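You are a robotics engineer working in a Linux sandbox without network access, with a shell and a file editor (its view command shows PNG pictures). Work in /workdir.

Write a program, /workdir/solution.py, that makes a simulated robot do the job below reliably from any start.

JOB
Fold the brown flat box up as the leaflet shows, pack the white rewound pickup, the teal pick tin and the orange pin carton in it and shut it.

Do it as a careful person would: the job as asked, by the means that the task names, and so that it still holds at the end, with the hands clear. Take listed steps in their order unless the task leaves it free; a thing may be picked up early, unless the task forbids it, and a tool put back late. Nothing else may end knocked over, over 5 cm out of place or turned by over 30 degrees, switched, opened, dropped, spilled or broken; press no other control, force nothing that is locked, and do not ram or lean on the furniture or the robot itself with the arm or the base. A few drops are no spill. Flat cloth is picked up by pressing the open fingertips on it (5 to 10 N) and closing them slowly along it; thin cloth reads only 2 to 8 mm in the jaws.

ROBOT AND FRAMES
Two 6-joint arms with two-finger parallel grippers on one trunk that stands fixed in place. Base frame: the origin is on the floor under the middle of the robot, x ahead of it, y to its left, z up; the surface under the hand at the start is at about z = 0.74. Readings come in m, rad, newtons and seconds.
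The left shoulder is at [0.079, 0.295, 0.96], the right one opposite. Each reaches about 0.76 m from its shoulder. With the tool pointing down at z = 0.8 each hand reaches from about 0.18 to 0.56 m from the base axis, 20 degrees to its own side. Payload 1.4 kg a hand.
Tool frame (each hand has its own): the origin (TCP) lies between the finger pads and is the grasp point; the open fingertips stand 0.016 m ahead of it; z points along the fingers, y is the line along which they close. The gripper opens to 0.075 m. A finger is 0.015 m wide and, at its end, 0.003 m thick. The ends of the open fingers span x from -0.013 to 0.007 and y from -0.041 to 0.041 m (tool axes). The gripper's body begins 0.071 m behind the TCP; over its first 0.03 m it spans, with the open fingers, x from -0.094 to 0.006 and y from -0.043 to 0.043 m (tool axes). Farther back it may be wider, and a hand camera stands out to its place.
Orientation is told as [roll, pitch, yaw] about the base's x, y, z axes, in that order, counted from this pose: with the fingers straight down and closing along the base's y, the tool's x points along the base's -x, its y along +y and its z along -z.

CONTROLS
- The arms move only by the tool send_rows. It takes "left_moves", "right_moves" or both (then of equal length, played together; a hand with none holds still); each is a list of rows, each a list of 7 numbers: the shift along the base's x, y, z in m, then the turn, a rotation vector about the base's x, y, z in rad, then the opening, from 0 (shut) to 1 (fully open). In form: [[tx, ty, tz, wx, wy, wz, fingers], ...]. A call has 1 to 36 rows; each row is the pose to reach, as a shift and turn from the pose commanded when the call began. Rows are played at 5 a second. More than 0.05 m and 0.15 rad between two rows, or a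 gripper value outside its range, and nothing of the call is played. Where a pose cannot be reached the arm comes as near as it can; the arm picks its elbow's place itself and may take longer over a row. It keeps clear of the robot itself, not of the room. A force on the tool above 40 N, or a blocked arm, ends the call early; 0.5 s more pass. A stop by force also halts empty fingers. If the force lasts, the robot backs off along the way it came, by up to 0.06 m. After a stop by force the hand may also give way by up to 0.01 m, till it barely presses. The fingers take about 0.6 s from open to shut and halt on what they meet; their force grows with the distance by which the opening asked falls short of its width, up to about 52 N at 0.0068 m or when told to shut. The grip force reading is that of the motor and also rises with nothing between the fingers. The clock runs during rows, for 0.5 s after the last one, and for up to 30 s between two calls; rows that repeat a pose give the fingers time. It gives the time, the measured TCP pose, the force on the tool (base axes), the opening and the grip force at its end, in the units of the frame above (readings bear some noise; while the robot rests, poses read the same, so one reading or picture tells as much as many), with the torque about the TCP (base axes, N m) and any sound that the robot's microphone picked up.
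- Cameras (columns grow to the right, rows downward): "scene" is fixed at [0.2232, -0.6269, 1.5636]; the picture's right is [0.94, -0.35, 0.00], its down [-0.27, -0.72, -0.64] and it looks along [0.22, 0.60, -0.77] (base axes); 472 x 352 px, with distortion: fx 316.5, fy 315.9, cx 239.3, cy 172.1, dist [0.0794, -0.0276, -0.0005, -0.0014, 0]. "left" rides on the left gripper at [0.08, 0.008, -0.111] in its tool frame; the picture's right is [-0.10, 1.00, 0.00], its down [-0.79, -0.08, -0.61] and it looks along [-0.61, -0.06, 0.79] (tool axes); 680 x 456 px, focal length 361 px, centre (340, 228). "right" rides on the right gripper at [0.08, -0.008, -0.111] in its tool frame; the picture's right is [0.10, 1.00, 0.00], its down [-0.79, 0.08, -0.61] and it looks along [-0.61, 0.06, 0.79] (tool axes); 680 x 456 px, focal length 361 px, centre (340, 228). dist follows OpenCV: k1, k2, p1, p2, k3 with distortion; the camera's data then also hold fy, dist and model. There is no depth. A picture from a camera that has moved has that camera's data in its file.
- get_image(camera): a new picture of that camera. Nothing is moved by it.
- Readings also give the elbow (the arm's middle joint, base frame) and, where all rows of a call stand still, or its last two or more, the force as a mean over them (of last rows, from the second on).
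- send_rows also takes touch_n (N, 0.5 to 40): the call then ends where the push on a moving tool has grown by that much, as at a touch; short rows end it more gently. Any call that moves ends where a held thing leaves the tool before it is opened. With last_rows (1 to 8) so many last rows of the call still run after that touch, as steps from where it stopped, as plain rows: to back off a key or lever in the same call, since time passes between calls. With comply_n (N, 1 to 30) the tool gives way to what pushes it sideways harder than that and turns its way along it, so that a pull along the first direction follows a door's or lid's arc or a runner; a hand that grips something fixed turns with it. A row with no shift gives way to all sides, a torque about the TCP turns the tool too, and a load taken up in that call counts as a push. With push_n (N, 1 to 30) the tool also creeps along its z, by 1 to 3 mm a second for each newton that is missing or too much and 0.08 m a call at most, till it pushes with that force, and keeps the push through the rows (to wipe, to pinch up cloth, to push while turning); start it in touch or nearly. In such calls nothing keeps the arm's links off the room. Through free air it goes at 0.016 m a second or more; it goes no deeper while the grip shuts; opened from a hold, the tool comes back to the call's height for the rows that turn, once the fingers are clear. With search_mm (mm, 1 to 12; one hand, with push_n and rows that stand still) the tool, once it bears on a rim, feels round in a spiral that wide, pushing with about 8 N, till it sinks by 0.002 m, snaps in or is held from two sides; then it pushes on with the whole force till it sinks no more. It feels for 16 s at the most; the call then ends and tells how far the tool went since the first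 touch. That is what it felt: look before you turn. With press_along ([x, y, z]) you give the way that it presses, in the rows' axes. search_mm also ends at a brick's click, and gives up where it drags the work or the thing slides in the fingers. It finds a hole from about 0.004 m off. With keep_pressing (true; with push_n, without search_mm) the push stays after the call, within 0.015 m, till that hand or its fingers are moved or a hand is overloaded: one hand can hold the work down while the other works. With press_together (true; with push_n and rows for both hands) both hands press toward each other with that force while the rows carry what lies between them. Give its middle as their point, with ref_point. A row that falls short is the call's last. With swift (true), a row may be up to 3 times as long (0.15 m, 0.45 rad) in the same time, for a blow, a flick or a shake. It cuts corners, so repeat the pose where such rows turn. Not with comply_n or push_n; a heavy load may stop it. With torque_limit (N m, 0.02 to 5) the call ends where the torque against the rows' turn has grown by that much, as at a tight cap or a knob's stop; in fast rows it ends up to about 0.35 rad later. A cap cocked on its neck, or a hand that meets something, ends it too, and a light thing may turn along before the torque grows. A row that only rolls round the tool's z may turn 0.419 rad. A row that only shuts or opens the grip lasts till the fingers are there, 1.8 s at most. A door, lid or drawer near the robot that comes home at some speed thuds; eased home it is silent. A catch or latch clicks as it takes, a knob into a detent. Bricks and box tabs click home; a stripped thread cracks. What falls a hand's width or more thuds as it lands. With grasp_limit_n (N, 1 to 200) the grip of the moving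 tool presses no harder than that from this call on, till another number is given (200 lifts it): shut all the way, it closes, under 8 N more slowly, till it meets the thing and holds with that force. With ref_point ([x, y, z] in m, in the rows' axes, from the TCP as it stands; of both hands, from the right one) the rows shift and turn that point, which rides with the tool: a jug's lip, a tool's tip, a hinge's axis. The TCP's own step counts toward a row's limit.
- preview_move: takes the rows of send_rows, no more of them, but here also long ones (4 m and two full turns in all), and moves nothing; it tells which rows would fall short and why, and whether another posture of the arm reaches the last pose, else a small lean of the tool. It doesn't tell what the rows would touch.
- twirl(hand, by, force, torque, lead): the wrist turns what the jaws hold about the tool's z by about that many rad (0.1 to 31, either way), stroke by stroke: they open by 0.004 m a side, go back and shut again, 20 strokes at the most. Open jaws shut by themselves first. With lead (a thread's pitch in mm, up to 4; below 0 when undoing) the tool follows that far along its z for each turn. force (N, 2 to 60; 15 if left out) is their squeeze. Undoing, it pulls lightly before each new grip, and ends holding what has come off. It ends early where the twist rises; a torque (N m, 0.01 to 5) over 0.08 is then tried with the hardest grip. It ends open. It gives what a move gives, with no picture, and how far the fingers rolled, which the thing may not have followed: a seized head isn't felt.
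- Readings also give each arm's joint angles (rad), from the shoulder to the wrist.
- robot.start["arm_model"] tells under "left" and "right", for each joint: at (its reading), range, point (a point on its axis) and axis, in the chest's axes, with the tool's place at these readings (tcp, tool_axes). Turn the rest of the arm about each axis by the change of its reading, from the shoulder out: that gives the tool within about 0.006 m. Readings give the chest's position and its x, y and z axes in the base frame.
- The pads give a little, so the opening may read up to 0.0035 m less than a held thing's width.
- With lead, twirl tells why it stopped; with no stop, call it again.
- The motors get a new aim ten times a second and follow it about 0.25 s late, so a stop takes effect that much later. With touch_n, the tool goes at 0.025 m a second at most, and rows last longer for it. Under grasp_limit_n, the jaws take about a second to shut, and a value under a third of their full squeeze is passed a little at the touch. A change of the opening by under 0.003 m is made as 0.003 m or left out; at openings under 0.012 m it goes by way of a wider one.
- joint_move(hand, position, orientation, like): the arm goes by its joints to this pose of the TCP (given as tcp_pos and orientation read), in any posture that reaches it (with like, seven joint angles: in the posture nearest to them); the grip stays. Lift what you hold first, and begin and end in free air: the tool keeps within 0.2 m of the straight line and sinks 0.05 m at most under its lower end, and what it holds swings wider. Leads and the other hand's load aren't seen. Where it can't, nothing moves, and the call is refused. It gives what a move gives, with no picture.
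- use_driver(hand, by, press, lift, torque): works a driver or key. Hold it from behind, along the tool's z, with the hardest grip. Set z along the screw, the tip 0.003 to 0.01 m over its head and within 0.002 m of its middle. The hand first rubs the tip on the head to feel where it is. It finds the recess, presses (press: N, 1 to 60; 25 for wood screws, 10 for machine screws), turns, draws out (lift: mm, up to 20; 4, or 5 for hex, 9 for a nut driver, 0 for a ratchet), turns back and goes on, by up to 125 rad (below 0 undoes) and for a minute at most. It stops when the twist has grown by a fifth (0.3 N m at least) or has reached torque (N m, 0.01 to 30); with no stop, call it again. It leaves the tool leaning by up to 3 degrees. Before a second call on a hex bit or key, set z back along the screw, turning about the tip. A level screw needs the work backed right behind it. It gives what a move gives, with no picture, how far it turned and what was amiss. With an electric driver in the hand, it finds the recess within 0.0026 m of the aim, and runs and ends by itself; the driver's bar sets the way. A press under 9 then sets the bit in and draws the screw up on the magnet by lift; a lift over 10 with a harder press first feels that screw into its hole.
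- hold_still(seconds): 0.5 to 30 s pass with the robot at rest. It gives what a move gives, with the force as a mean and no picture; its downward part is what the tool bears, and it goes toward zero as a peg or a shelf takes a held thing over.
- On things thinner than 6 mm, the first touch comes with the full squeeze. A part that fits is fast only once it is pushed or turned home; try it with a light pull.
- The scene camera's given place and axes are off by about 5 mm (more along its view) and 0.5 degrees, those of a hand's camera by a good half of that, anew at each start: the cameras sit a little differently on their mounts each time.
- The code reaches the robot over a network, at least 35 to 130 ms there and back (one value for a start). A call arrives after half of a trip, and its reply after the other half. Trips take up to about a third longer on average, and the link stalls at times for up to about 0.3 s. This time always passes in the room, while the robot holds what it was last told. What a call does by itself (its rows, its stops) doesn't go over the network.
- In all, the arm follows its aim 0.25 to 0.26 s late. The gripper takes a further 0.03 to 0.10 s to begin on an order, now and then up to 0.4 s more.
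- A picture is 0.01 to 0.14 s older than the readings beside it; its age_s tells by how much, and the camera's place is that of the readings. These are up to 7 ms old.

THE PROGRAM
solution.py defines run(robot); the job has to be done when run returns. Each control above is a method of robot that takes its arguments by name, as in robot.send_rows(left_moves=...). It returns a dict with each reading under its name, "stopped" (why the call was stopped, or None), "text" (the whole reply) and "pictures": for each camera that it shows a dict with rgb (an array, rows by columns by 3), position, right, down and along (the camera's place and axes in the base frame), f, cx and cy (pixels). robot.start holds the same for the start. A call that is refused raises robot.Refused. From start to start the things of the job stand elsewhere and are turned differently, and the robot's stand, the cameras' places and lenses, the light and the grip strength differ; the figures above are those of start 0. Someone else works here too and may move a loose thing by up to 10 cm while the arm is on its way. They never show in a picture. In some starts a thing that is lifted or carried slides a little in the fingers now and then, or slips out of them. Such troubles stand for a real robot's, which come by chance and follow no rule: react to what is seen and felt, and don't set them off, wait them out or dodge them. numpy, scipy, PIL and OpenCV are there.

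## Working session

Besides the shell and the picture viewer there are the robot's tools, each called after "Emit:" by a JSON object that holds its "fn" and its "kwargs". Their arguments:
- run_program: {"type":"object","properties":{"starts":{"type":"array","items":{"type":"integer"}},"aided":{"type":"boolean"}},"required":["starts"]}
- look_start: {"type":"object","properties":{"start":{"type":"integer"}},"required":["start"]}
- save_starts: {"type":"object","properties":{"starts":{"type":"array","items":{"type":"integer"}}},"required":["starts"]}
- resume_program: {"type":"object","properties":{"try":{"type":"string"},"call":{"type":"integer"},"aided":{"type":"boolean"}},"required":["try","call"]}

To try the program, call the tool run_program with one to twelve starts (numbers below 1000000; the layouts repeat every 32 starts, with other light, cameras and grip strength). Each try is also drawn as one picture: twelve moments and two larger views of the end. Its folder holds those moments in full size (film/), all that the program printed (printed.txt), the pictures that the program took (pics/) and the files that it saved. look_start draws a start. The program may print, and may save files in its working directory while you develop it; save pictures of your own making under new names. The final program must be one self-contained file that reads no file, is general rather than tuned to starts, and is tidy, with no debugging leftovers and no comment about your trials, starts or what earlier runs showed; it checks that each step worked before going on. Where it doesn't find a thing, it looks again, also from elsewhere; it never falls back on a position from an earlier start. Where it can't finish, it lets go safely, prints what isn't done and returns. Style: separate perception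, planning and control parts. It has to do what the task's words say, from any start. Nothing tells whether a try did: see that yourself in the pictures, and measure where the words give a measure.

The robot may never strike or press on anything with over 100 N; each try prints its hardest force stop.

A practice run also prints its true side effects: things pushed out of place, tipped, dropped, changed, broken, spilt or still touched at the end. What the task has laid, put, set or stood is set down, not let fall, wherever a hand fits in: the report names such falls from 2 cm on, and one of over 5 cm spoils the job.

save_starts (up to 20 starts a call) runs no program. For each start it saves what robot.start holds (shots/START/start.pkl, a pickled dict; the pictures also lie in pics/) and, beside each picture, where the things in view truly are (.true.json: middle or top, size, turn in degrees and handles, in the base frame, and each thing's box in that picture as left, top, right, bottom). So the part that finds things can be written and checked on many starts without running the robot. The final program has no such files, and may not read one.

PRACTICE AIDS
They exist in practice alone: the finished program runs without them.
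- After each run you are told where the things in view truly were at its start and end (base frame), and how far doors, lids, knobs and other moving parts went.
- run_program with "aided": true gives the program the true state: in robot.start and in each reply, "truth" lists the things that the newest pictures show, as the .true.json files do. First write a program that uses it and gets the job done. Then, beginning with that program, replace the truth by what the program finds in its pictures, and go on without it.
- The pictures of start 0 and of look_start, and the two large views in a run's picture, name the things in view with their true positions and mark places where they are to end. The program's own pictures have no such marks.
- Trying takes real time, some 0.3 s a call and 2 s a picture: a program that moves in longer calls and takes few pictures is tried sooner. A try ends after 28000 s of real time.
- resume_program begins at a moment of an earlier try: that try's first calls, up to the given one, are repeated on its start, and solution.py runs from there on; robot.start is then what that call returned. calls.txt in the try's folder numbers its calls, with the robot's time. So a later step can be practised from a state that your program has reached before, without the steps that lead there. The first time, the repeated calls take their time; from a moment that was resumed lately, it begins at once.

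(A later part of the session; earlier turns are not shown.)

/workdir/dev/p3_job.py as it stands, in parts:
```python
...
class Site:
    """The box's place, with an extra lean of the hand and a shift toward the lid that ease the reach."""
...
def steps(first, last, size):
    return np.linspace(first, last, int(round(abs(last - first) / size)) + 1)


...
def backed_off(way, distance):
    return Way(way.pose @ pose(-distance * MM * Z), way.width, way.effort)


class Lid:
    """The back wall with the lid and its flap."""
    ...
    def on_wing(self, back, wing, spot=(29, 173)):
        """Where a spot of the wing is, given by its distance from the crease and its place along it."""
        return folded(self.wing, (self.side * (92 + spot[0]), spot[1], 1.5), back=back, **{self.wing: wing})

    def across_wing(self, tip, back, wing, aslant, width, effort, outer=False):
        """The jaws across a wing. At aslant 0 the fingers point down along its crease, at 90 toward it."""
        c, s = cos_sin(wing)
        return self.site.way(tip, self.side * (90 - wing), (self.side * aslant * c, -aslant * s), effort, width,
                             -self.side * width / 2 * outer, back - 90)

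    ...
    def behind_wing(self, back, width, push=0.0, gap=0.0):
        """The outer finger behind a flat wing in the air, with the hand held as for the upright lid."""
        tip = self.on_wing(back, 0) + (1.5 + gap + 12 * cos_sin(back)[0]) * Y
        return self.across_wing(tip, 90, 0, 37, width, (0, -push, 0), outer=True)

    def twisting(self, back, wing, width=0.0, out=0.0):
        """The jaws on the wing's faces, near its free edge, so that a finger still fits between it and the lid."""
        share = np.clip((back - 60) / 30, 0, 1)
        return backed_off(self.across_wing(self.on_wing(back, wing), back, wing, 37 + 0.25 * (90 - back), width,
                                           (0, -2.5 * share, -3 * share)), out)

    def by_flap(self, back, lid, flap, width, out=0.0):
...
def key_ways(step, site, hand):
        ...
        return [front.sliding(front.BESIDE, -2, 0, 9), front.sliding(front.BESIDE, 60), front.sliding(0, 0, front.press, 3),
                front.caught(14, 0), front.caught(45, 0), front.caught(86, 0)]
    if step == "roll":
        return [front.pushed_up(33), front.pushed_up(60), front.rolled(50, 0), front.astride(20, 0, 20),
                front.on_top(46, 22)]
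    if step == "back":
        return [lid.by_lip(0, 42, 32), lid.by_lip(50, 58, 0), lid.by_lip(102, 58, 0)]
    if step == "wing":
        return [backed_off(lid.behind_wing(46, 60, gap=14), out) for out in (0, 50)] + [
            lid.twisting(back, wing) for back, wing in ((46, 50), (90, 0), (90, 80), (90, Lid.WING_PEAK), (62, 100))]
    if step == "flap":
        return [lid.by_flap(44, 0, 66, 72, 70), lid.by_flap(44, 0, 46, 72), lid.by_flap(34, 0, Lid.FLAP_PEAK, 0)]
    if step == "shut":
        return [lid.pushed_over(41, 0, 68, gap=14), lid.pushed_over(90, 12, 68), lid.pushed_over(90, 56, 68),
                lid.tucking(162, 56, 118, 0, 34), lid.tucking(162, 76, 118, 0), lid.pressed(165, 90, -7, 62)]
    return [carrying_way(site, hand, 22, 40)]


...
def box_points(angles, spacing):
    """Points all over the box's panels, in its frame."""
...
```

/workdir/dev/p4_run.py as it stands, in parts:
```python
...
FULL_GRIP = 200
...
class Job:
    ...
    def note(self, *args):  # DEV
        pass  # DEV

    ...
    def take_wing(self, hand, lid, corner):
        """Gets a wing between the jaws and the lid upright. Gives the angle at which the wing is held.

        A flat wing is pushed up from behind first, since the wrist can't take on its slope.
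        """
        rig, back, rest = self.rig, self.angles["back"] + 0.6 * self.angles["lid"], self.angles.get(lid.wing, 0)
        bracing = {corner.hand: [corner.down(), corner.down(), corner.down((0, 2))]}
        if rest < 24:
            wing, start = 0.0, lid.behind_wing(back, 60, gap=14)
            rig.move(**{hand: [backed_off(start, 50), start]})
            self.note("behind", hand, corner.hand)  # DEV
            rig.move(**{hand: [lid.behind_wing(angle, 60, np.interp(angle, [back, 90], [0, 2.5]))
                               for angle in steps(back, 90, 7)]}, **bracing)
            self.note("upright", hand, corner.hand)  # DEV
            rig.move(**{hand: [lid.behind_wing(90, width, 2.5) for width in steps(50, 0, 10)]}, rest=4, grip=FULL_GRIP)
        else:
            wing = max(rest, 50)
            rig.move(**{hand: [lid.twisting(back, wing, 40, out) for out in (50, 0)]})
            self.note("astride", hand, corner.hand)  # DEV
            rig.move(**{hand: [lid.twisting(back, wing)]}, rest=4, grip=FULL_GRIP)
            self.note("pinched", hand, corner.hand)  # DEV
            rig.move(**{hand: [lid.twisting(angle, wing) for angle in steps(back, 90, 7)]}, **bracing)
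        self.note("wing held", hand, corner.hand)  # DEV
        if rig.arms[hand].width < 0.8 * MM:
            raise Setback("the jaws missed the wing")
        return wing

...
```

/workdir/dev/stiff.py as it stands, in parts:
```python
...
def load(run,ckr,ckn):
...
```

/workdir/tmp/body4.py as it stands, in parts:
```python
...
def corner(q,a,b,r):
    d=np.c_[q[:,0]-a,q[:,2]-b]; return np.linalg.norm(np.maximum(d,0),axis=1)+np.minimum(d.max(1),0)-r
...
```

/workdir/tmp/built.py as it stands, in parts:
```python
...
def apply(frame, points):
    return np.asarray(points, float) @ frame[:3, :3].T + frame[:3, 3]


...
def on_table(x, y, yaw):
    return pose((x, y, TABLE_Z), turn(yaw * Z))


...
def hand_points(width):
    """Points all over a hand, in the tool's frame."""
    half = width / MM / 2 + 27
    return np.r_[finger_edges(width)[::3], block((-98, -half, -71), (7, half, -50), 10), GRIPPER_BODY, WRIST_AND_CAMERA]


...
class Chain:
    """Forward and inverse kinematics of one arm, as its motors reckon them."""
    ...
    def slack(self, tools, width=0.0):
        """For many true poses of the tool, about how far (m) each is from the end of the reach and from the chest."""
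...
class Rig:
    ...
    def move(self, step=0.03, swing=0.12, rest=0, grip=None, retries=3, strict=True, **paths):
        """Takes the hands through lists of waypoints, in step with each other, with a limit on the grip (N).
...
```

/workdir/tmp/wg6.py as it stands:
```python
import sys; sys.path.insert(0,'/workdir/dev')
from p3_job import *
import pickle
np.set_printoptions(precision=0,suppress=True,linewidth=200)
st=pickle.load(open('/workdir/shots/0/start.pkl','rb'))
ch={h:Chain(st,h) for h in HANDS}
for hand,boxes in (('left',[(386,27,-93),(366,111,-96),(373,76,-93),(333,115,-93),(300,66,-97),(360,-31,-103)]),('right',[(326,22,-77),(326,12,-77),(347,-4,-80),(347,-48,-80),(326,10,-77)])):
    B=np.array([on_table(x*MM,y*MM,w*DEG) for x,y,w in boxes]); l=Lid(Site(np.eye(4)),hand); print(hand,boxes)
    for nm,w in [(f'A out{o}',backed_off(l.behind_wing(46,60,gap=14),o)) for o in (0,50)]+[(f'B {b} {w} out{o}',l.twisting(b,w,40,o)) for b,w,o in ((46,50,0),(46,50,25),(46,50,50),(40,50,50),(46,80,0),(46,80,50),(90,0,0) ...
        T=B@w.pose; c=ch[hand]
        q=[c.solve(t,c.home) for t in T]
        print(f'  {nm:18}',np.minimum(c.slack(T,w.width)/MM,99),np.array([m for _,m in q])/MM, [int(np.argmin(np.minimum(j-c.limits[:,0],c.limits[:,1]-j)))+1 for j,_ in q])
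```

```bash
cd /workdir; cat dev/p2_ctl.py
```

```text
from p1_vis import *  # DEV
# ============================================================================
# Control
# ============================================================================

OPENING = 75 * MM
TIP = np.array([1.5, 0, 16]) * MM
LET_GO, OUT_OF_REACH = "left the tool", "out of reach"


class GiveUp(Exception):
    """The job can't go on."""


class Setback(Exception):
    """A step went wrong in a way that may be put right."""


class Blocked(Exception):
    """No way to take an item is clear."""


class Arm:
    """One arm: what it was told, what it reads, and how its true pose differs from that."""

    FLEX = np.array([0.0, 0.0007, 0.0042, 0.017, 0.008, 0.0])
    STIFFNESS = np.array([300.0, 200.0, 200.0, 17.0, 13.3, 11.5])
    FRICTION = np.array([1.0, 1.0, 0.8, 0.07, 0.03, 0.05])

    def __init__(self, start, hand):
        self.hand = hand
        self.chain = Chain(start, hand)
        self.offsets = np.zeros(6)
        self.mount = np.zeros(6)
        self.grip = min(1.0, start[hand + "_width"] / OPENING)
        self.update(start)
        self.told = self.read
        self.aim, self.effort = self.read, np.zeros(3)
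        self.adrift = False

    def update(self, reply):
        orientation = Rotation.from_euler("xyz", reply[self.hand + "_orientation"]).as_matrix()
        self.read = pose(reply[self.hand + "_tcp_pos"], orientation @ TOOL_DOWN)
        self.joints = self.chain.solve(self.read, np.array(reply[self.hand + "_joint angles"])[Chain.JOINTS])[0]
        self.width = reply[self.hand + "_width"]
        self.force = np.array(reply[self.hand + "_force"])

    def bend(self, joints, offsets=None):
        """By how much the true joint angles exceed the read ones."""
        tool, points, axes = self.chain.links(joints)
        centres = np.array([(points[1] + points[2]) / 2, 0.375 * points[2] + 0.625 * points[3],
                            apply(tool, [-0.04, 0, -0.13])])
        weights = np.array([(14, 16, 12), (14, 16, 12), (0, 16, 12), (0, 0, 12), (0, 0, 12), (0, 0, 12)])
        torques = -np.cross(axes, weights @ centres - weights.sum(1)[:, None] * points)[:, 2]
        return (self.offsets if offsets is None else offsets) + self.FLEX * torques

    def true_tool(self, joints, offsets=None):
        return self.chain.forward(joints + self.bend(joints, offsets))

    def true_camera(self, shot, offsets=None, mount=None):
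        on_tool = inverse(self.chain.forward(shot.joints)) @ shot.told
        return nudged(self.true_tool(shot.joints, offsets) @ on_tool, self.mount if mount is None else mount)

    @property
    def tool(self):
        """Where the tool truly is."""
        return self.true_tool(self.joints)

    @property
    def way(self):
        """The waypoint that it was last given."""
        return Way(self.aim, self.grip * OPENING, self.effort)

    def rest_here(self, adrift=False):
        self.told, self.aim, self.effort, self.adrift = self.read, self.tool, np.zeros(3), adrift

    def levers(self, joints):
        """The torque in each joint for a force at the fingertips."""
        tool, points, axes = self.chain.links(joints)
        return np.cross(axes, apply(tool, TIP) - points)

    @property
    def push(self):
        """The force with which the fingertips push, judged by how far the joints trail their aims."""
        torques = (self.chain.solve(self.told, self.joints)[0] - self.joints) * self.STIFFNESS
        return np.linalg.lstsq(self.levers(self.joints) / self.FRICTION[:, None], torques / self.FRICTION, None)[0]

    def order_for(self, way, joints):
        """The pose to tell so that the tool pushes with a waypoint's effort at its true pose.

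        Also gives the joint angles there, and by how much the arm falls short of it.
        """
        bend = self.bend(joints)
        true, miss = self.chain.solve(way.pose, joints + bend)
        joints = true - self.bend(true - bend)
        told = joints + self.levers(joints) @ way.effort / self.STIFFNESS
        order = self.chain.forward(told)
        shift = self.chain.way_off_chest(order, way.width)
        return pose(shift) @ order, joints, miss + max(0.0, -self.chain.margin(told)) * 0.2 + np.linalg.norm(shift)

    def adopt(self, offsets, mount):
        """Takes on calibrated joint offsets and a camera mount."""
        self.offsets, self.mount = offsets, mount
        self.aim = self.true_tool(self.chain.solve(self.told, self.joints)[0])
        near = self.chain.solve(hand_pose((0.25, 0.55 * self.chain.points[0, 1], TABLE_Z)), self.joints)[0]
        self.chain.drift = apply(self.true_tool(near), -0.08 * Z) - apply(self.chain.forward(near), -0.08 * Z)


class Rig:
    """The two arms and the cameras."""

    def __init__(self, robot):
        self.robot = robot
        self.arms = {hand: Arm(robot.start, hand) for hand in HANDS}
        self.reply = robot.start
        self.heard = []

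    def take(self, reply):
        self.reply = reply
        for arm in self.arms.values():
            arm.update(reply)
        self.heard += [line for line in reply["text"].splitlines() if "sound" in line or "click" in line]

    @property
    def clicks(self):
        return "".join(self.heard).count("click")

    def shot_of(self, camera, picture):
        if camera not in self.arms:
            return Shot(picture)
        shot = Shot(picture, camera, self.arms[camera].joints)
        shot.camera = self.arms[camera].true_camera(shot)
        shot.hide_gripper(self.arms[camera].read, self.arms[camera].width)
        return shot

    def look(self, camera):
        return self.shot_of(camera, self.robot.get_image(camera=camera)["pictures"][camera])

    def wait(self, seconds=0.5):
        self.take(self.robot.hold_still(seconds=seconds))

    def move(self, step=0.03, swing=0.12, rest=0, grip=None, retries=3, strict=True, **paths):
        """Takes the hands through lists of waypoints, in step with each other, with a limit on the grip (N).

        Card that slides out of the jaws stops a call too; the move then goes on, up to so many retries.
        Any other stop, or a pose out of reach, is a setback if the move is strict.
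        """
        now = {hand: self.arms[hand].way for hand in paths}
        pushing = {hand: [arm.way] for hand, arm in self.arms.items() if arm.effort.any()}
        rows = {hand: [] for hand in paths}
        for index in range(max(map(len, paths.values()))):
            goals = {hand: path[index].after(now[hand]) if index < len(path) else now[hand]
                     for hand, path in paths.items()}
            count = max(now[hand].rows_to(goals[hand], step, swing) for hand in paths)
            for hand in paths:
                rows[hand] += [now[hand].toward(goals[hand], k / count) for k in range(1, count + 1)]
            now = goals
        rows = {hand: ways + ways[-1:] * rest for hand, ways in rows.items()}
        orders = {hand: self.orders(hand, ways, strict) for hand, ways in rows.items()}
        for first in range(0, len(next(iter(orders.values()))), 36):
            stopped, row = self.send({hand: order[first:first + 36] for hand, order in orders.items()}, grip)
            if stopped and LET_GO in stopped and retries:
                print("   resumed", first + row)  # DEV
                left_over = {hand: ways[first + row:] for hand, ways in rows.items()}
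                return self.move(step, swing, 0, grip, retries - 1, strict, **{**pushing, **left_over})
            if stopped and strict:
                raise Setback(stopped)
            if stopped:
                return

    def fly(self, goals, **options):
        """Takes each hand to one waypoint through free air."""
        paths = {hand: unwinding(self.arms[hand].chain, self.arms[hand].aim, goal) for hand, goal in goals.items()}
        self.move(**paths, step=0.04, **options)
        self.settle(*goals)

    def orders(self, hand, ways, strict):
        arm, joints, result = self.arms[hand], self.arms[hand].joints, []
        for way in ways:
            order, joints, miss = arm.order_for(way, joints)
            if miss > way.leeway and strict:
                raise Setback(f"the {hand} hand is {OUT_OF_REACH} at {np.round(way.pose[:3, 3], 3)}")
            result.append((order, way))
        return result

    def send(self, orders, grip):
        """Plays rows. Gives why they were cut short, or None, and the last row that was begun."""
        arguments = {"grasp_limit_n": grip} if grip else {}
        for hand, order in orders.items():
            told = self.arms[hand].told
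            arguments[hand + "_moves"] = [[*map(float, goal[:3, 3] - told[:3, 3]),
                                           *map(float, turn_vector(goal[:3, :3] @ told[:3, :3].T)),
                                           float(np.clip(way.width / OPENING, 0, 1))] for goal, way in order]
        self.take(self.robot.send_rows(**arguments))
        short = [line for line in self.reply["text"].splitlines() if OUT_OF_REACH in line]
        stopped = self.reply["stopped"] or "".join(short) or None
        named = re.search(r"row (\d+)", stopped or "")
        for hand, order in orders.items():
            arm = self.arms[hand]
            row = min(int(named[1]), len(order)) - 1 if named else len(order) - 1
            arm.told, way = order[row]
            arm.aim, arm.grip, arm.effort = way.pose, way.width / OPENING, way.effort
        for hand in HANDS if self.reply["stopped"] else orders if short else ():
            self.arms[hand].rest_here(adrift=True)
        return stopped, row

    def settle(self, *hands):
        """After a stop an arm's commanded pose is known only roughly. In free air it gets a new one: the pose that it has."""
        for hand, arm in self.arms.items():
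            if arm.adrift and hand in hands:
                self.take(self.robot.joint_move(hand=hand, position=list(self.reply[hand + "_tcp_pos"]),
                                                orientation=list(self.reply[hand + "_orientation"]),
                                                like=list(self.reply[hand + "_joint angles"])))
                arm.rest_here()


class Way:
    """A waypoint: the tool's true pose, its opening and the force that it pushes with. None keeps a value."""

    def __init__(self, pose=None, width=None, effort=(0.0, 0.0, 0.0)):
        self.pose, self.width, self.effort = pose, width, np.array(effort, float)

    @property
    def leeway(self):
        """By how much the hand may fall short of it: more in the air above the box than at work."""
        return 30 * MM if apply(self.pose, TIP)[2] > TABLE_Z + 0.065 and not self.effort.any() else 8 * MM

    def after(self, last):
        return Way(last.pose if self.pose is None else self.pose, last.width if self.width is None else self.width,
                   self.effort)

    def toward(self, goal, share):
        return Way(blend(self.pose, goal.pose, share), self.width + share * (goal.width - self.width),
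                   self.effort + share * (goal.effort - self.effort))

    def strained(self):
        """About the pose that the soft arm has to be told for this."""
        wrist = apply(self.pose, (-0.044, 0, -0.2))
        swing = np.cross(apply(self.pose, TIP) - wrist, self.effort) / 14
        return pose(self.effort * [1.2, 1.2, 0.6] * MM) @ about(wrist, swing) @ self.pose

    def rows_to(self, goal, step, swing):
        force = np.linalg.norm(goal.effort - self.effort)
        shift = np.linalg.norm(goal.pose[:3, 3] - self.pose[:3, 3])
        angle = np.linalg.norm(turn_vector(goal.pose[:3, :3] @ self.pose[:3, :3].T))
        return int(np.ceil(max(1, shift / step + force / 15, force / 4, angle / swing + force / 8,
                               abs(goal.width - self.width) / (0.35 * OPENING)) - 1e-3))


def hand_pose(tip, yaw=0.0, lean=(0.0, 0.0), finger=0.0):
    """The tool's pose with a fingertip at a point.

    The hand is turned by yaw, and then its top leans over by the vector lean (rad) about that fingertip.
    finger is the tip's place along the closing line.
    """
    rotation = turn(np.cross(Z, [*lean, 0.0])) @ turn(yaw * Z) @ TOOL_DOWN
    return pose(np.asarray(tip) - rotation @ (TIP + finger * Y), rotation)


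def unwinding(chain, start, goal):
    """The way to a waypoint, on which the wrist doesn't turn through the end of its range."""
    def roll(tool):
        outward = tool[:2, 3] - chain.points[0, :2]
        return wrap(yaw_of(tool) + np.pi - np.arctan2(outward[1], outward[0]))

    change = roll(goal.pose) - roll(start)
    halfway = pose((start + goal.pose)[:3, 3] / 2 + 0.02 * Z, turn((yaw_of(start) + np.pi + change / 2) * Z) @ TOOL_DOWN)
    return [Way(halfway, goal.width), goal] if abs(change) > 2.4 else [goal]


def calibrate(rig, fits):
    """Fits both arms' joint offsets and camera mounts to views of the blank and of the open fingers.

    Gives the blank's pose, or None if the views are too few or disagree, as when it was moved in between.
    """
    mounts = []
    for hand, arm in rig.arms.items():
        shots = [fit.shot for fit in fits if fit.shot.hand == hand]
        if len(shots) < 4:
            return None
        mounts.append(MountFit(shots, inverse(arm.chain.forward(shots[0].joints)) @ shots[0].told, OPENING))
    print("mounts", [round(float(m.share), 2) for m in mounts])  # DEV
    guess = fits[0].box
    start = np.array([*guess[:2, 3], yaw_of(guess)])
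    spread = np.r_[[0.015, 0.015, 0.03, 0.06, 0.06, 0.06], MountFit.SPREAD]
    slack = np.diag(np.r_[[0.003] * 3, [0.0007] * 3] ** 2)
    weights = [np.linalg.cholesky(np.linalg.inv(np.linalg.inv(fit.information) + slack)).T for fit in fits]

    def split(x):
        return dict(zip(HANDS, x[:24].reshape(2, 12) * spread)), on_table(*(start + 0.02 * x[24:]))

    def residuals(x):
        errors, box = split(x)
        result = [np.r_[error[:6] / spread[:6], 0.7 * mount.weight @ (error[6:] - mount.change)]
                  for error, mount in zip(errors.values(), mounts)]
        for fit, weight in zip(fits, weights):
            error = errors[fit.shot.hand]
            seen = rig.arms[fit.shot.hand].true_camera(fit.shot, error[:6], error[6:]) @ fit.view
            gap = inverse(box) @ seen
            result.append(weight @ np.r_[turn_vector(gap[:3, :3]), gap[:3, 3]])
        return np.concatenate(result)

    first = np.concatenate([np.r_[np.zeros(6), mount.change] / spread for mount in mounts] + [np.zeros(3)])
    solution = least_squares(residuals, first, loss="soft_l1", f_scale=2.0, max_nfev=20)
    errors, box = split(solution.x)
    print("misfits", np.abs(solution.fun[24:]).reshape(-1, 6).max(1))  # DEV
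    if np.abs(solution.fun[24:]).max() > 8:
        return None
    for hand, error in errors.items():
        rig.arms[hand].adopt(error[:6], error[6:])
    return box
```

```bash
cd /workdir; cat dev/p0_geo.py; python3 tmp/wg6.py
```

```text
"""Folds a flat mailer box, packs three small things in it and shuts it."""
import re
from collections import defaultdict
from functools import lru_cache
from itertools import product

import cv2
import numpy as np
from scipy.ndimage import distance_transform_edt, gaussian_filter1d, map_coordinates
from scipy.optimize import least_squares
from scipy.spatial import cKDTree
from scipy.spatial.transform import Rotation

# ============================================================================
# Geometry: poses, the box, the hand and the arm
# ============================================================================

MM = 0.001
DEG = np.pi / 180
TABLE_Z = 0.74
CARD = 3 * MM
X, Y, Z = np.eye(3)
TOOL_DOWN = np.diag([-1.0, 1.0, -1.0])
HANDS = ("left", "right")


def turn(vector):
    """The matrix of a rotation vector."""
    return cv2.Rodrigues(np.asarray(vector, float).reshape(3, 1))[0]


def turn_vector(matrix):
    return Rotation.from_matrix(matrix).as_rotvec()


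def pose(position=(0, 0, 0), rotation=None):
    result = np.eye(4)
    result[:3, 3] = position
    if rotation is not None:
        result[:3, :3] = rotation
    return result


def inverse(frame):
    return pose(-frame[:3, :3].T @ frame[:3, 3], frame[:3, :3].T)


def apply(frame, points):
    return np.asarray(points, float) @ frame[:3, :3].T + frame[:3, 3]


def about(point, vector):
    """The motion that turns by a rotation vector about a point."""
    rotation = turn(vector)
    return pose(np.asarray(point) - rotation @ point, rotation)


def blend(first, second, share):
    swing = turn_vector(second[:3, :3] @ first[:3, :3].T)
    return pose(first[:3, 3] + share * (second[:3, 3] - first[:3, 3]), turn(share * swing) @ first[:3, :3])


def on_table(x, y, yaw):
    return pose((x, y, TABLE_Z), turn(yaw * Z))


def yaw_of(frame):
    return np.arctan2(frame[1, 0], frame[0, 0])


def wrap(angle, period=2 * np.pi):
    return (angle + period / 2) % period - period / 2


def unit(vector):
    return vector / np.linalg.norm(vector, axis=-1, keepdims=True)


def dot(first, second):
    return np.sum(first * second, -1)


class Panel:
    """One stiff piece of the blank, in the flat blank's frame (mm).

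    The frame lies on the table under the middle of the box's floor: x runs to
    the right along the long walls and y toward the lid.
    """

    def __init__(self, parent, hinge, axis, outline, creases):
        self.parent = parent
        self.hinge = np.array([*hinge, 1.5]) * MM
        self.axis = np.array(axis, float)
        self.outline = np.array(outline, float) * MM
        self.creases = creases


def make_panels():
    def both_halves(half):
        return half + [(-x, y) for x, y in half[::-1]]

    panels = {
        "floor": Panel(None, (0, 0), X, both_halves([(96.5, -56.6), (96.5, 56.6)]), (0, 1, 2, 3)),
        "front": Panel("floor", (0, -56.6), -X, both_halves([(98, -99.7), (98, -56.6)]), (1, 3)),
        "top": Panel("front", (0, -99.7), -X, both_halves([(94, -106.5), (94.3, -99.7)]), (1, 3)),
        "inner": Panel("top", (0, -106.5), -X, both_halves(
            [(36, -147.7), (38, -150.7), (69, -150.7), (71, -147.7), (91, -147.7), (94, -106.5)]), (5,)),
        "back": Panel("floor", (0, 56.6), X, both_halves([(96.5, 56.6), (96.5, 99.8)]), (1, 3)),
        "lid": Panel("back", (0, 99.8), X, both_halves([(92, 99.8), (92, 202.6)]), (0, 1, 2, 3)),
        "flap": Panel("lid", (0, 202.6), X, both_halves([(88, 202.6), (76, 238.2)]), (3,)),
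    }
    for name, s in (("right", 1), ("left", -1)):
        def sided(outline, s=s):
            return [(s * x, y) for x, y in outline]

        panels[name + " side"] = Panel("floor", (s * 96.5, 0), -s * Y, sided(
            [(96.5, -53), (139.9, -53), (139.9, 53), (96.5, 53)]), (0, 2, 3))
        panels[name + " front ear"] = Panel(name + " side", (0, -53), -X, sided(
            [(100, -53), (100, -109.1), (128.1, -109.1), (138, -89.4), (138, -53)]), (4,))
        panels[name + " back ear"] = Panel(name + " side", (0, 53), X, sided(
            [(99.6, 53), (99.6, 104.1), (128.1, 104.1), (138, 84.1), (138, 53)]), (4,))
        panels[name + " wing"] = Panel("lid", (s * 92, 0), -s * Y, sided(
            [(92, 107.9), (100.5, 109.6), (109.7, 116.1), (119.1, 129.2), (127.5, 145.4), (127.5, 183.1),
             (92, 196.8)]), (6,))
    return panels


PANELS = make_panels()
SLOTS = [np.array([(s * 35, -52.5), (s * 72, -52.5), (s * 72, -47.1), (s * 35, -47.1)]) * MM for s in (1, -1)]


def panel_frames(angles):
    """For each panel, the motion from its place in the flat blank to its folded place."""
    frames = {}
    for name, panel in PANELS.items():
        fold = about(panel.hinge, panel.axis * angles.get(name, 0.0))
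        frames[name] = frames[panel.parent] @ fold if panel.parent else fold
    return frames


class Item:
    """A thing to pack, as a prism (mm): its outline, and the heights between which it shows its colour."""

    def __init__(self, length, width, rounding, coloured):
        angles = np.arange(0.5, 24) * np.pi / 12
        rim = np.c_[np.cos(angles), np.sin(angles)]
        self.length, self.width, self.rounding = length, width, rounding
        self.outline = (np.sign(rim) * [length / 2 - rounding, width / 2 - rounding] + rounding * rim) * MM
        self.coloured = np.concatenate([np.c_[self.outline, np.full(24, height * MM)] for height in coloured])

    def surface(self):
        points = block((-self.length / 2, -self.width / 2, 0), (self.length / 2, self.width / 2, 17), 4)
        return points[self.distance(points) < 0.5 * MM]

    def distance(self, points):
        """From its outline, for points in its own frame."""
        beyond = np.abs(points[..., :2]) - (np.array([self.length, self.width]) / 2 - self.rounding) * MM
        return np.linalg.norm(np.maximum(beyond, 0), axis=-1) + np.minimum(beyond.max(-1), 0) - self.rounding * MM


ITEMS = {"pickup": Item(70, 18, 9, (13, 16)), "tin": Item(48, 48, 24, (10, 16)), "carton": Item(50, 34, 0, (0, 17))}


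def finger_edges(width=0.0):
    """Points along the long edges of both fingers, in the tool's frame."""
    z = np.arange(16.0, -50.0, -1.0)
    slanted = np.interp(z, [-50, -45, -35, -20, 0, 16], [-98, -75, -52, -36, -17, -4])
    thickness = np.interp(z, [-60, -30, -10, 0, 16], [27, 14, 7, 5, 2.5])
    return np.concatenate([np.c_[x, side * (y * MM + width / 2) / MM, z] * MM for side in (-1, 1)
                           for x in (slanted, 0 * z + 7) for y in (0 * z, thickness)])


def block(low, high, spacing):
    """Points all over the faces of a block (mm)."""
    axes = [np.linspace(a, b, max(2, int((b - a) / spacing) + 1)) for a, b in zip(low, high)]
    points = np.stack(np.meshgrid(*axes), -1).reshape(-1, 3)
    return points[((points == low) | (points == high)).any(1)] * MM


GRIPPER_BODY = block((-94, -55, -101), (6, 55, -71), 10)
WRIST_AND_CAMERA = np.r_[block((-74, -30, -260), (-14, 30, -101), 12), block((-14, -15, -150), (80, 15, -125), 12),
                         apply(pose((0.08, 0, -0.111), turn(-0.66 * Y)), block((-21, -29, -23), (21, 29, 3), 8))]


def hand_points(width):
    """Points all over a hand, in the tool's frame."""
    half = width / MM / 2 + 27
    return np.r_[finger_edges(width)[::3], block((-98, -half, -71), (7, half, -50), 10), GRIPPER_BODY, WRIST_AND_CAMERA]


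def within(outline, points):
    """Which points lie inside a convex outline."""
    hull = cv2.convexHull(np.float32(outline / MM))[:, 0] * MM
    sides, offsets = np.roll(hull, -1, 0) - hull, points[:, None, :2] - hull
    return (sides[:, 0] * offsets[..., 1] - sides[:, 1] * offsets[..., 0] >= 0).all(1)


def over_floor(box, point):
    return bool(within(PANELS["floor"].outline, apply(inverse(box), [point]))[0])


def outer_gap(name, frame, points):
    """The least distance of the points over a panel from its outer face."""
    local = apply(inverse(frame), points)
    over = within(PANELS[name].outline, local)
    return -local[over, 2].max() if over.any() else np.inf


class Chain:
    """Forward and inverse kinematics of one arm, as its motors reckon them."""

    JOINTS = [0, 1, 3, 4, 5, 6]
    BEAM_FACE, BEAM_LEVEL, BEAM_HALF, SHOULDER = 0.138, 0.823, 0.02, 0.034
    BODY_BALLS = np.array([(82, -126, 46), (-26, -90, 72)]) * MM  # x, z and radius, in the tool's frame
    FINGER_BALLS = np.array([(-65, -76, 68), (-16, -50, 56), (-5, -1, 40)]) * MM

    def __init__(self, start, hand):
        model = start["arm_model"][hand]
        chest = np.array(start["chest position"])
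        self.home = np.array(model["at"])[self.JOINTS]
        self.limits = np.array(model["range"])[self.JOINTS]
        self.points = np.array(model["point"])[self.JOINTS] + chest
        self.axes = unit(np.array(model["axis"])[self.JOINTS])
        self.tool = pose(np.array(model["tcp"]) + chest,
                         Rotation.from_matrix(np.array(model["tool_axes"]).T).as_matrix())
        self.drift = np.zeros(3)  # From the told to the true place of a hand that is near the chest.

    def links(self, joints):
        """The tool's pose and a point and the direction of each joint's axis."""
        frame, points, axes = np.eye(4), [], []
        for point, axis, change in zip(self.points, self.axes, joints - self.home):
            points.append(apply(frame, point))
            axes.append(frame[:3, :3] @ axis)
            frame = frame @ about(point, axis * change)
        return frame @ self.tool, np.array(points), np.array(axes)

    def forward(self, joints):
        return self.links(joints)[0]

    def solve(self, goal, joints):
        """The joint angles nearest to the goal, and by how much they miss it."""
        for _ in range(30):
            tool, points, axes = self.links(joints)
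            error = np.r_[goal[:3, 3] - tool[:3, 3], 0.2 * turn_vector(goal[:3, :3] @ tool[:3, :3].T)]
            if np.abs(error).max() < 2e-5:
                break
            jacobian = np.vstack([np.cross(axes, tool[:3, 3] - points).T, 0.2 * axes.T])
            step = np.linalg.solve(jacobian.T @ jacobian + 1e-5 * np.eye(6), jacobian.T @ error)
            joints = np.clip(joints + step * min(1.0, 0.4 / np.abs(step).max()), *self.limits.T)
        return joints, np.linalg.norm(error)

    def margin(self, joints):
        return np.minimum(joints - self.limits[:, 0], self.limits[:, 1] - joints).min()

    def slack(self, tools, width=0.0):
        """For many true poses of the tool, about how far (m) each is from the end of the reach and from the chest."""
        across, fingers, place = tools[..., :3, 0], tools[..., :3, 2], tools[..., :3, 3]
        wrist = place - 0.1663 * fingers - 0.044 * across - [*self.points[0, :2], self.points[1, 2]]
        outward = unit(wrist * [1, 1, 0])
        sideways = np.cross(Z, outward)
        link = unit(fingers - dot(fingers, sideways)[..., None] * sideways)
        span = wrist - 0.074 * link - 0.02 * outward
        length = np.linalg.norm(span, axis=-1)
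        forearm = np.arctan2(dot(span, outward), span[..., 2]) + 0.24 + np.arccos(
            np.clip((length ** 2 - 0.0061) / (0.5044 * length), -1, 1))
        pitch = wrap(np.arctan2(dot(link, outward), link[..., 2]) - forearm)
        roll = np.arccos(np.clip(dot(across, np.cross(sideways, link)), -1, 1))
        return np.min([0.51 - length, 0.15 * (1.5 - np.abs(pitch)), 0.15 * (2.0 - roll),
                       self.off_chest(pose(-self.drift) @ tools, width)], 0)

    def off_chest(self, tools, width):
        """For many poses that the tool is told, how far the hand stays from the robot's own body."""
        margins = []
        for (x, z, radius), spread in [*product(self.BODY_BALLS, [0]), *product(self.FINGER_BALLS, (-0.47, 0.47))]:
            centre = (tools[..., :3, 3] + x * tools[..., :3, 0] + z * tools[..., :3, 2]
                      + spread * np.asarray(width)[..., None] * tools[..., :3, 1])
            ahead, aside = centre[..., 0] - self.BEAM_FACE, np.abs(centre[..., 2] - self.BEAM_LEVEL) - self.BEAM_HALF
            beam = np.where(ahead > 0, np.hypot(ahead, np.maximum(aside, 0)), np.maximum(ahead, aside))
            shoulder = np.linalg.norm(centre[..., :2] - self.points[0, :2], axis=-1) - self.SHOULDER
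            margins.append(np.minimum(beam, shoulder) - radius)
        return np.min(margins, 0)

    def way_off_chest(self, tool, width):
        """The least shift that keeps the hand off the robot's body."""
        gap, *nearby = self.off_chest(np.array([pose(shift) @ tool for shift in (0 * X, MM * X, MM * Y, MM * Z)]), width)
        return max(3 * MM - gap, 0) * unit(np.array(nearby) - gap)
left [(386, 27, -93), (366, 111, -96), (373, 76, -93), (333, 115, -93), (300, 66, -97), (360, -31, -103)]
  A out0             [48. 49. 62. 54. 69. 22.] [0. 0. 0. 0. 0. 0.] [4, 6, 4, 6, 6, 4]
  A out50            [36. 23. 41. 40. 54. 11.] [0. 0. 0. 0. 0. 0.] [4, 4, 4, 6, 6, 4]
  B 46 50 out0       [ -1.  12.  15.  49.  63. -27.] [ 0.  0.  0.  0.  0. 24.] [4, 4, 4, 4, 4, 4]
  B 46 50 out25      [-16.  -3.   8.  34.  49. -33.] [14.  0.  0.  0.  0. 24.] [4, 4, 4, 4, 4, 4]
  B 46 50 out50      [-24. -41. -11.  18.  35. -40.] [ 9. 24. 12.  0.  0. 32.] [3, 4, 4, 4, 4, 4]
  B 40 50 out50      [-41. -46. -39. -11.  11. -67.] [ 40. 100.  44.  12.   0.  49.] [4, 4, 4, 4, 4, 4]
  B 46 80 out0       [  6.  37.  31.  74.  80. -19.] [ 0.  0.  0.  0.  0. 19.] [4, 4, 4, 4, 4, 4]
  B 46 80 out50      [-11.  23.  18.  49.  55. -30.] [12.  0.  0.  0.  0. 22.] [4, 4, 4, 4, 4, 4]
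  B 90 0 out0        [93. 46. 71. 51. 69. 82.] [0. 0. 0. 0. 0. 0.] [4, 6, 6, 6, 6, 4]
  B 90 50 out0       [99. 99. 99. 99. 88. 99.] [0. 0. 0. 0. 0. 0.] [3, 3, 3, 3, 3, 3]
  B 90 80 out0       [99. 99. 99. 69. 53. 99.] [0. 0. 0. 0. 0. 0.] [3, 3, 3, 3, 3, 3]
  B 90 120 out0      [99. 99. 99. 80. 57. 99.] [0. 0. 0. 0. 0. 0.] [4, 3, 5, 3, 3, 4]
  B 90 163 out0      [ 5. 39. 18. 23.  5. -1.] [0. 0. 0. 0. 0. 0.] [6, 6, 6, 6, 6, 4]
  B 62 100 out0      [57. 99. 88. 99. 99. 34.] [0. 0. 0. 0. 0. 0.] [4, 4, 4, 4, 4, 4]
  B 62 100 out60     [44. 76. 67. 82. 79. 23.] [0. 0. 0. 0. 0. 0.] [4, 4, 4, 4, 4, 4]
right [(326, 22, -77), (326, 12, -77), (347, -4, -80), (347, -48, -80), (326, 10, -77)]
  A out0             [56. 59. 54. 59. 59.] [0. 0. 0. 0. 0.] [4, 4, 4, 4, 4]
  A out50            [44. 46. 41. 37. 46.] [0. 0. 0. 0. 0.] [4, 4, 4, 4, 4]
  B 46 50 out0       [ 7. 10.  5. 13. 10.] [0. 0. 0. 0. 0.] [4, 4, 4, 4, 4]
  B 46 50 out25      [ 1.  3. -1.  5.  4.] [0. 0. 0. 0. 0.] [4, 4, 4, 4, 4]
  B 46 50 out50      [-25. -15. -27. -19. -13.] [18. 20. 71. 30. 17.] [4, 4, 4, 4, 4]
  B 40 50 out50      [-33. -33. -36. -40. -33.] [68. 72. 45. 51. 73.] [4, 4, 4, 4, 4]
  B 46 80 out0       [14. 19. 15. 30. 20.] [0. 0. 0. 0. 0.] [4, 4, 4, 4, 4]
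  B 46 80 out50      [ 2.  6.  3. 17.  7.] [0. 0. 0. 0. 0.] [4, 4, 4, 4, 4]
  B 90 0 out0        [93. 88. 87. 66. 87.] [0. 0. 0. 0. 0.] [4, 6, 6, 6, 6]
  B 90 50 out0       [99. 99. 99. 99. 99.] [0. 0. 0. 0. 0.] [3, 3, 3, 3, 3]
  B 90 80 out0       [81. 81. 92. 92. 81.] [0. 0. 0. 0. 0.] [3, 3, 3, 3, 3]
  B 90 120 out0      [77. 77. 92. 92. 77.] [0. 0. 0. 0. 0.] [4, 4, 4, 5, 5]
  B 90 163 out0      [ 4.  6.  8. 22.  7.] [0. 0. 0. 0. 0.] [6, 6, 6, 6, 6]
  B 62 100 out0      [65. 71. 68. 89. 72.] [0. 0. 0. 0. 0.] [4, 4, 4, 4, 4]
  B 62 100 out60     [51. 57. 54. 69. 58.] [0. 0. 0. 0. 0.] [4, 4, 4, 4, 4]
```

```bash
cd /workdir; cat > tmp/wg7.py <<'EOF'
import sys; sys.path.insert(0,'/workdir/dev')
from p3_job import *
import pickle
np.set_printoptions(precision=0,suppress=True,linewidth=200)
st=pickle.load(open('/workdir/shots/0/start.pkl','rb'))
ch={h:Chain(st,h) for h in HANDS}
def tw(l,back,wing,slope,width,out): return backed_off(l.across_wing(l.on_wing(back,wing),back,wing,37+slope*(90-back),width,(0,0,0)),out)
for hand,boxes in (('left',[(386,27,-93),(366,111,-96),(373,76,-93),(333,115,-93),(300,66,-97),(360,-31,-103)]),('right',[(326,22,-77),(326,12,-77),(347,-4,-80),(347,-48,-80),(326,10,-77)])):
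    B=np.array([on_table(x*MM,y*MM,w*DEG) for x,y,w in boxes]); l=Lid(Site(np.eye(4)),hand); print(hand,boxes)
    for slope in (.5,.75,1.0):
      for b,w in ((46,50),(38,50),(46,80),(46,60)):
        rows=[]
        for o in (0,50):
            way=tw(l,b,w,slope,40,o); rows.append(np.minimum(ch[hand].slack(B@way.pose,way.width)/MM,99))
        way=tw(l,b,w,slope,40,0); P=apply(way.pose,hand_points(way.width))
        ang={'left side':90,'right side':90,'front':90,'top':81,'inner':98,'back':b,hand+' wing':w,'left back ear':84,'right back ear':84,'left front ear':90,'right front ear':90}
        t=cKDTree(box_points(ang,3)); H=hand_points(way.width)
        print(slope,b,w,*rows,'clear %.0f body %.0f minz %.0f'%(t.query(P)[0].min()*1000,t.query(P[H[:,2]<-.045])[0].min()*1000,P[:,2].min()*1000))
EOF
python3 tmp/wg7.py
```

```text
left [(386, 27, -93), (366, 111, -96), (373, 76, -93), (333, 115, -93), (300, 66, -97), (360, -31, -103)]
0.5 46 50 [46. 53. 60. 94. 99. 20.] [39. 40. 50. 66. 81. 14.] clear 20 body 56 minz 89
0.5 38 50 [22. 28. 35. 71. 91. -5.] [ 14.  14.  24.  50.  67. -12.] clear 20 body 57 minz 78
0.5 46 80 [53. 84. 78. 99. 99. 29.] [49. 77. 72. 98. 99. 25.] clear 20 body 56 minz 101
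0.5 46 60 [55. 70. 73. 99. 99. 29.] [50. 60. 65. 85. 96. 25.] clear 20 body 56 minz 93
0.75 46 50 [96. 98. 99. 99. 99. 70.] [97. 90. 99. 99. 99. 71.] clear 20 body 57 minz 88
0.75 38 50 [82. 82. 93. 99. 99. 55.] [83. 75. 90. 99. 99. 57.] clear 20 body 58 minz 77
0.75 46 80 [99. 99. 99. 99. 99. 78.] [99. 99. 99. 99. 99. 83.] clear 20 body 57 minz 100
0.75 46 60 [99. 99. 99. 99. 99. 80.] [99. 99. 99. 99. 99. 84.] clear 20 body 57 minz 92
1.0 46 50 [99. 99. 99. 99. 99. 99.] [99. 99. 99. 99. 99. 99.] clear 20 body 59 minz 87
1.0 38 50 [99. 99. 99. 99. 99. 99.] [99. 99. 99. 99. 99. 99.] clear 20 body 60 minz 76
1.0 46 80 [99. 99. 99. 99. 99. 99.] [99. 99. 99. 99. 99. 99.] clear 20 body 59 minz 99
1.0 46 60 [99. 99. 99. 99. 99. 99.] [99. 99. 99. 99. 99. 99.] clear 20 body 59 minz 91
right [(326, 22, -77), (326, 12, -77), (347, -4, -80), (347, -48, -80), (326, 10, -77)]
0.5 46 50 [54. 57. 52. 57. 57.] [47. 48. 44. 46. 49.] clear 20 body 56 minz 89
0.5 38 50 [30. 32. 27. 32. 32.] [22. 23. 18. 20. 23.] clear 20 body 57 minz 78
0.5 46 80 [61. 66. 62. 78. 67.] [57. 61. 57. 72. 62.] clear 20 body 56 minz 101
0.5 46 60 [63. 66. 62. 70. 67.] [58. 61. 56. 63. 61.] clear 20 body 56 minz 93
0.75 46 50 [99. 99. 99. 99. 99.] [99. 99. 99. 99. 99.] clear 20 body 57 minz 88
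0.75 38 50 [90. 92. 87. 89. 92.] [91. 92. 87. 86. 92.] clear 20 body 58 minz 77
0.75 46 80 [99. 99. 99. 99. 99.] [99. 99. 99. 99. 99.] clear 20 body 57 minz 100
0.75 46 60 [99. 99. 99. 99. 99.] [99. 99. 99. 99. 99.] clear 20 body 57 minz 92
1.0 46 50 [99. 99. 99. 99. 99.] [99. 99. 99. 99. 99.] clear 20 body 59 minz 87
1.0 38 50 [99. 99. 99. 99. 99.] [99. 99. 99. 99. 99.] clear 20 body 60 minz 76
1.0 46 80 [99. 99. 99. 99. 99.] [99. 99. 99. 99. 99.] clear 20 body 59 minz 99
1.0 46 60 [99. 99. 99. 99. 99.] [99. 99. 99. 99. 99.] clear 20 body 59 minz 91
```

```bash
cd /workdir; python3 - <<'EOF'
import re
p='dev/p3_job.py'; s=open(p).read()
s=s.replace('''        share = np.clip((back - 60) / 30, 0, 1)
        return backed_off(self.across_wing(self.on_wing(back, wing), back, wing, 37 + 0.25 * (90 - back), width,
                                           (0, -2.5 * share, -3 * share)), out)
''','''        share, aslant = np.clip((back - 60) / 30, 0, 1), 37 + np.interp(wing, [60, 100], [0.55, 0.25]) * (90 - back)
        return backed_off(self.across_wing(self.on_wing(back, wing), back, wing, aslant, width,
                                           (0, -2.5 * share, -3 * share)), out)
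''')
s=s.replace('''        return [backed_off(lid.behind_wing(46, 60, gap=14), out) for out in (0, 50)] + [
            lid.twisting(back, wing) for back, wing in ((46, 50), (90, 0), (90, 80), (90, Lid.WING_PEAK), (62, 100))]
''','''        return [lid.behind_wing(46, 60, gap=14), backed_off(lid.behind_wing(46, 60, gap=14), 50), lid.twisting(42, 50, 40, 50),
                lid.twisting(90, 0), lid.twisting(90, 80), lid.twisting(90, Lid.WING_PEAK), lid.twisting(62, 100)]
''')
open(p,'w').write(s)
p='dev/p4_run.py'; s=open(p).read()
s=s.replace('''            rig.move(**{hand: [lid.twisting(back, wing)]}, rest=4, grip=FULL_GRIP)
            self.note("pinched", hand, corner.hand)  # DEV
            rig.move(**{hand: [lid.twisting(angle, wing) for angle in steps(back, 90, 7)]}, **bracing)
''','''            rig.move(**{hand: [lid.twisting(back, wing)]}, rest=6, grip=14)
            self.note("pinched", hand, corner.hand)  # DEV
            rig.move(**{hand: [lid.twisting(angle, wing) for angle in steps(back, 90, 7)]}, **bracing)
            rig.move(**{hand: [lid.twisting(90, wing)]}, rest=2, grip=FULL_GRIP)
''')
open(p,'w').write(s)
EOF
cd dev; (timeout 560 python3 fake.py 14 4 20 > ../tmp/f1.txt 2>&1 &) ; timeout 560 python3 fake.py 24 8 1 > ../tmp/f2.txt 2>&1; sleep 15; cat ../tmp/f1.txt ../tmp/f2.txt
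```

```text
14 725 >l(393,-59,-84) touch/r{lbody: 7} back/l{rbody: 7} back/r{lbody: 7} rolled/l{rbody: 6, hands: 3} r130/l{rbody: 8, hands: 1} >l(380,1,-100) view wing/l{lbody: 5} >l(386,-65,-87) gripped/l{lbody: 6} peak/r{rbody: 2} flap/r{rbody: 2} upright/l{lbody: 4}
4 680 >l(374,78,-97) touch/r{lbody: 7} back/l{rbody: 7} back/r{lbody: 7} touch/l{lbody: 8} hooked/l{lbody: 6} up/l{lbody: 6} rolled/l{rbody: 6, hands: 3} r130/l{rbody: 8, hands: 1} >l(353,12,-77) gripped/l{lbody: 6} upright/r{rroom: 8} wing held/r{rroom: 8} peak/l{lbody: 2} flap/l{lbody: 2} upright/r{rbody: 4}
20 723 >r(347,111,-90) touch/l{rbody: 7} back/l{rbody: 7} back/r{lbody: 7} >l(333,164,-110) touch/l{lbody: 8} hooked/l{lbody: 6} up/l{lbody: 6} rolled/l{rbody: 6, hands: 3} r130/l{rbody: 8, hands: 1} >l(333,164,-90) >l(326,10,-73) gripped/l{lbody: 6} peak/r{rbody: 2} flap/r{rbody: 2} upright/r{rbody: 4}
24 734 >l(347,115,-90) touch/r{lbody: 7} back/l{rbody: 7} back/r{lbody: 7} >l(333,115,-110) touch/l{lbody: 8} hooked/l{lbody: 6} up/l{lbody: 6} rolled/l{rbody: 6, hands: 3} r130/l{rbody: 8, hands: 1} >l(333,115,-93) >l(353,9,-77) gripped/l{lbody: 6} peak/l{lbody: 2} flap/l{lbody: 2} upright/r{rbody: 4}
8 736 >l(307,92,-94) touch/r{lbody: 7} back/l{rbody: 7} back/r{lbody: 7} >l(327,72,-44) touch/r{lbody: 7} rolled/r{lbody: 6} r130/r{lbody: 7, hands: 6} >l(300,66,-97) >l(340,26,-73) gripped/l{lbody: 6} view wing/r{lbody: 8} peak/l{lbody: 2} flap/l{lbody: 2} upright/r{rbody: 4}
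1 711 >r(374,70,-94) touch/l{rbody: 7} back/l{rbody: 7} back/r{lbody: 7} touch/l{lbody: 8} hooked/l{lbody: 7} up/l{lbody: 7} rolled/l{rbody: 6, hands: 3} r130/l{rbody: 8, hands: 1} >l(353,10,-77) gripped/l{lbody: 6} peak/l{lbody: 2} flap/l{lbody: 2} upright/l{lbody: 4}
```

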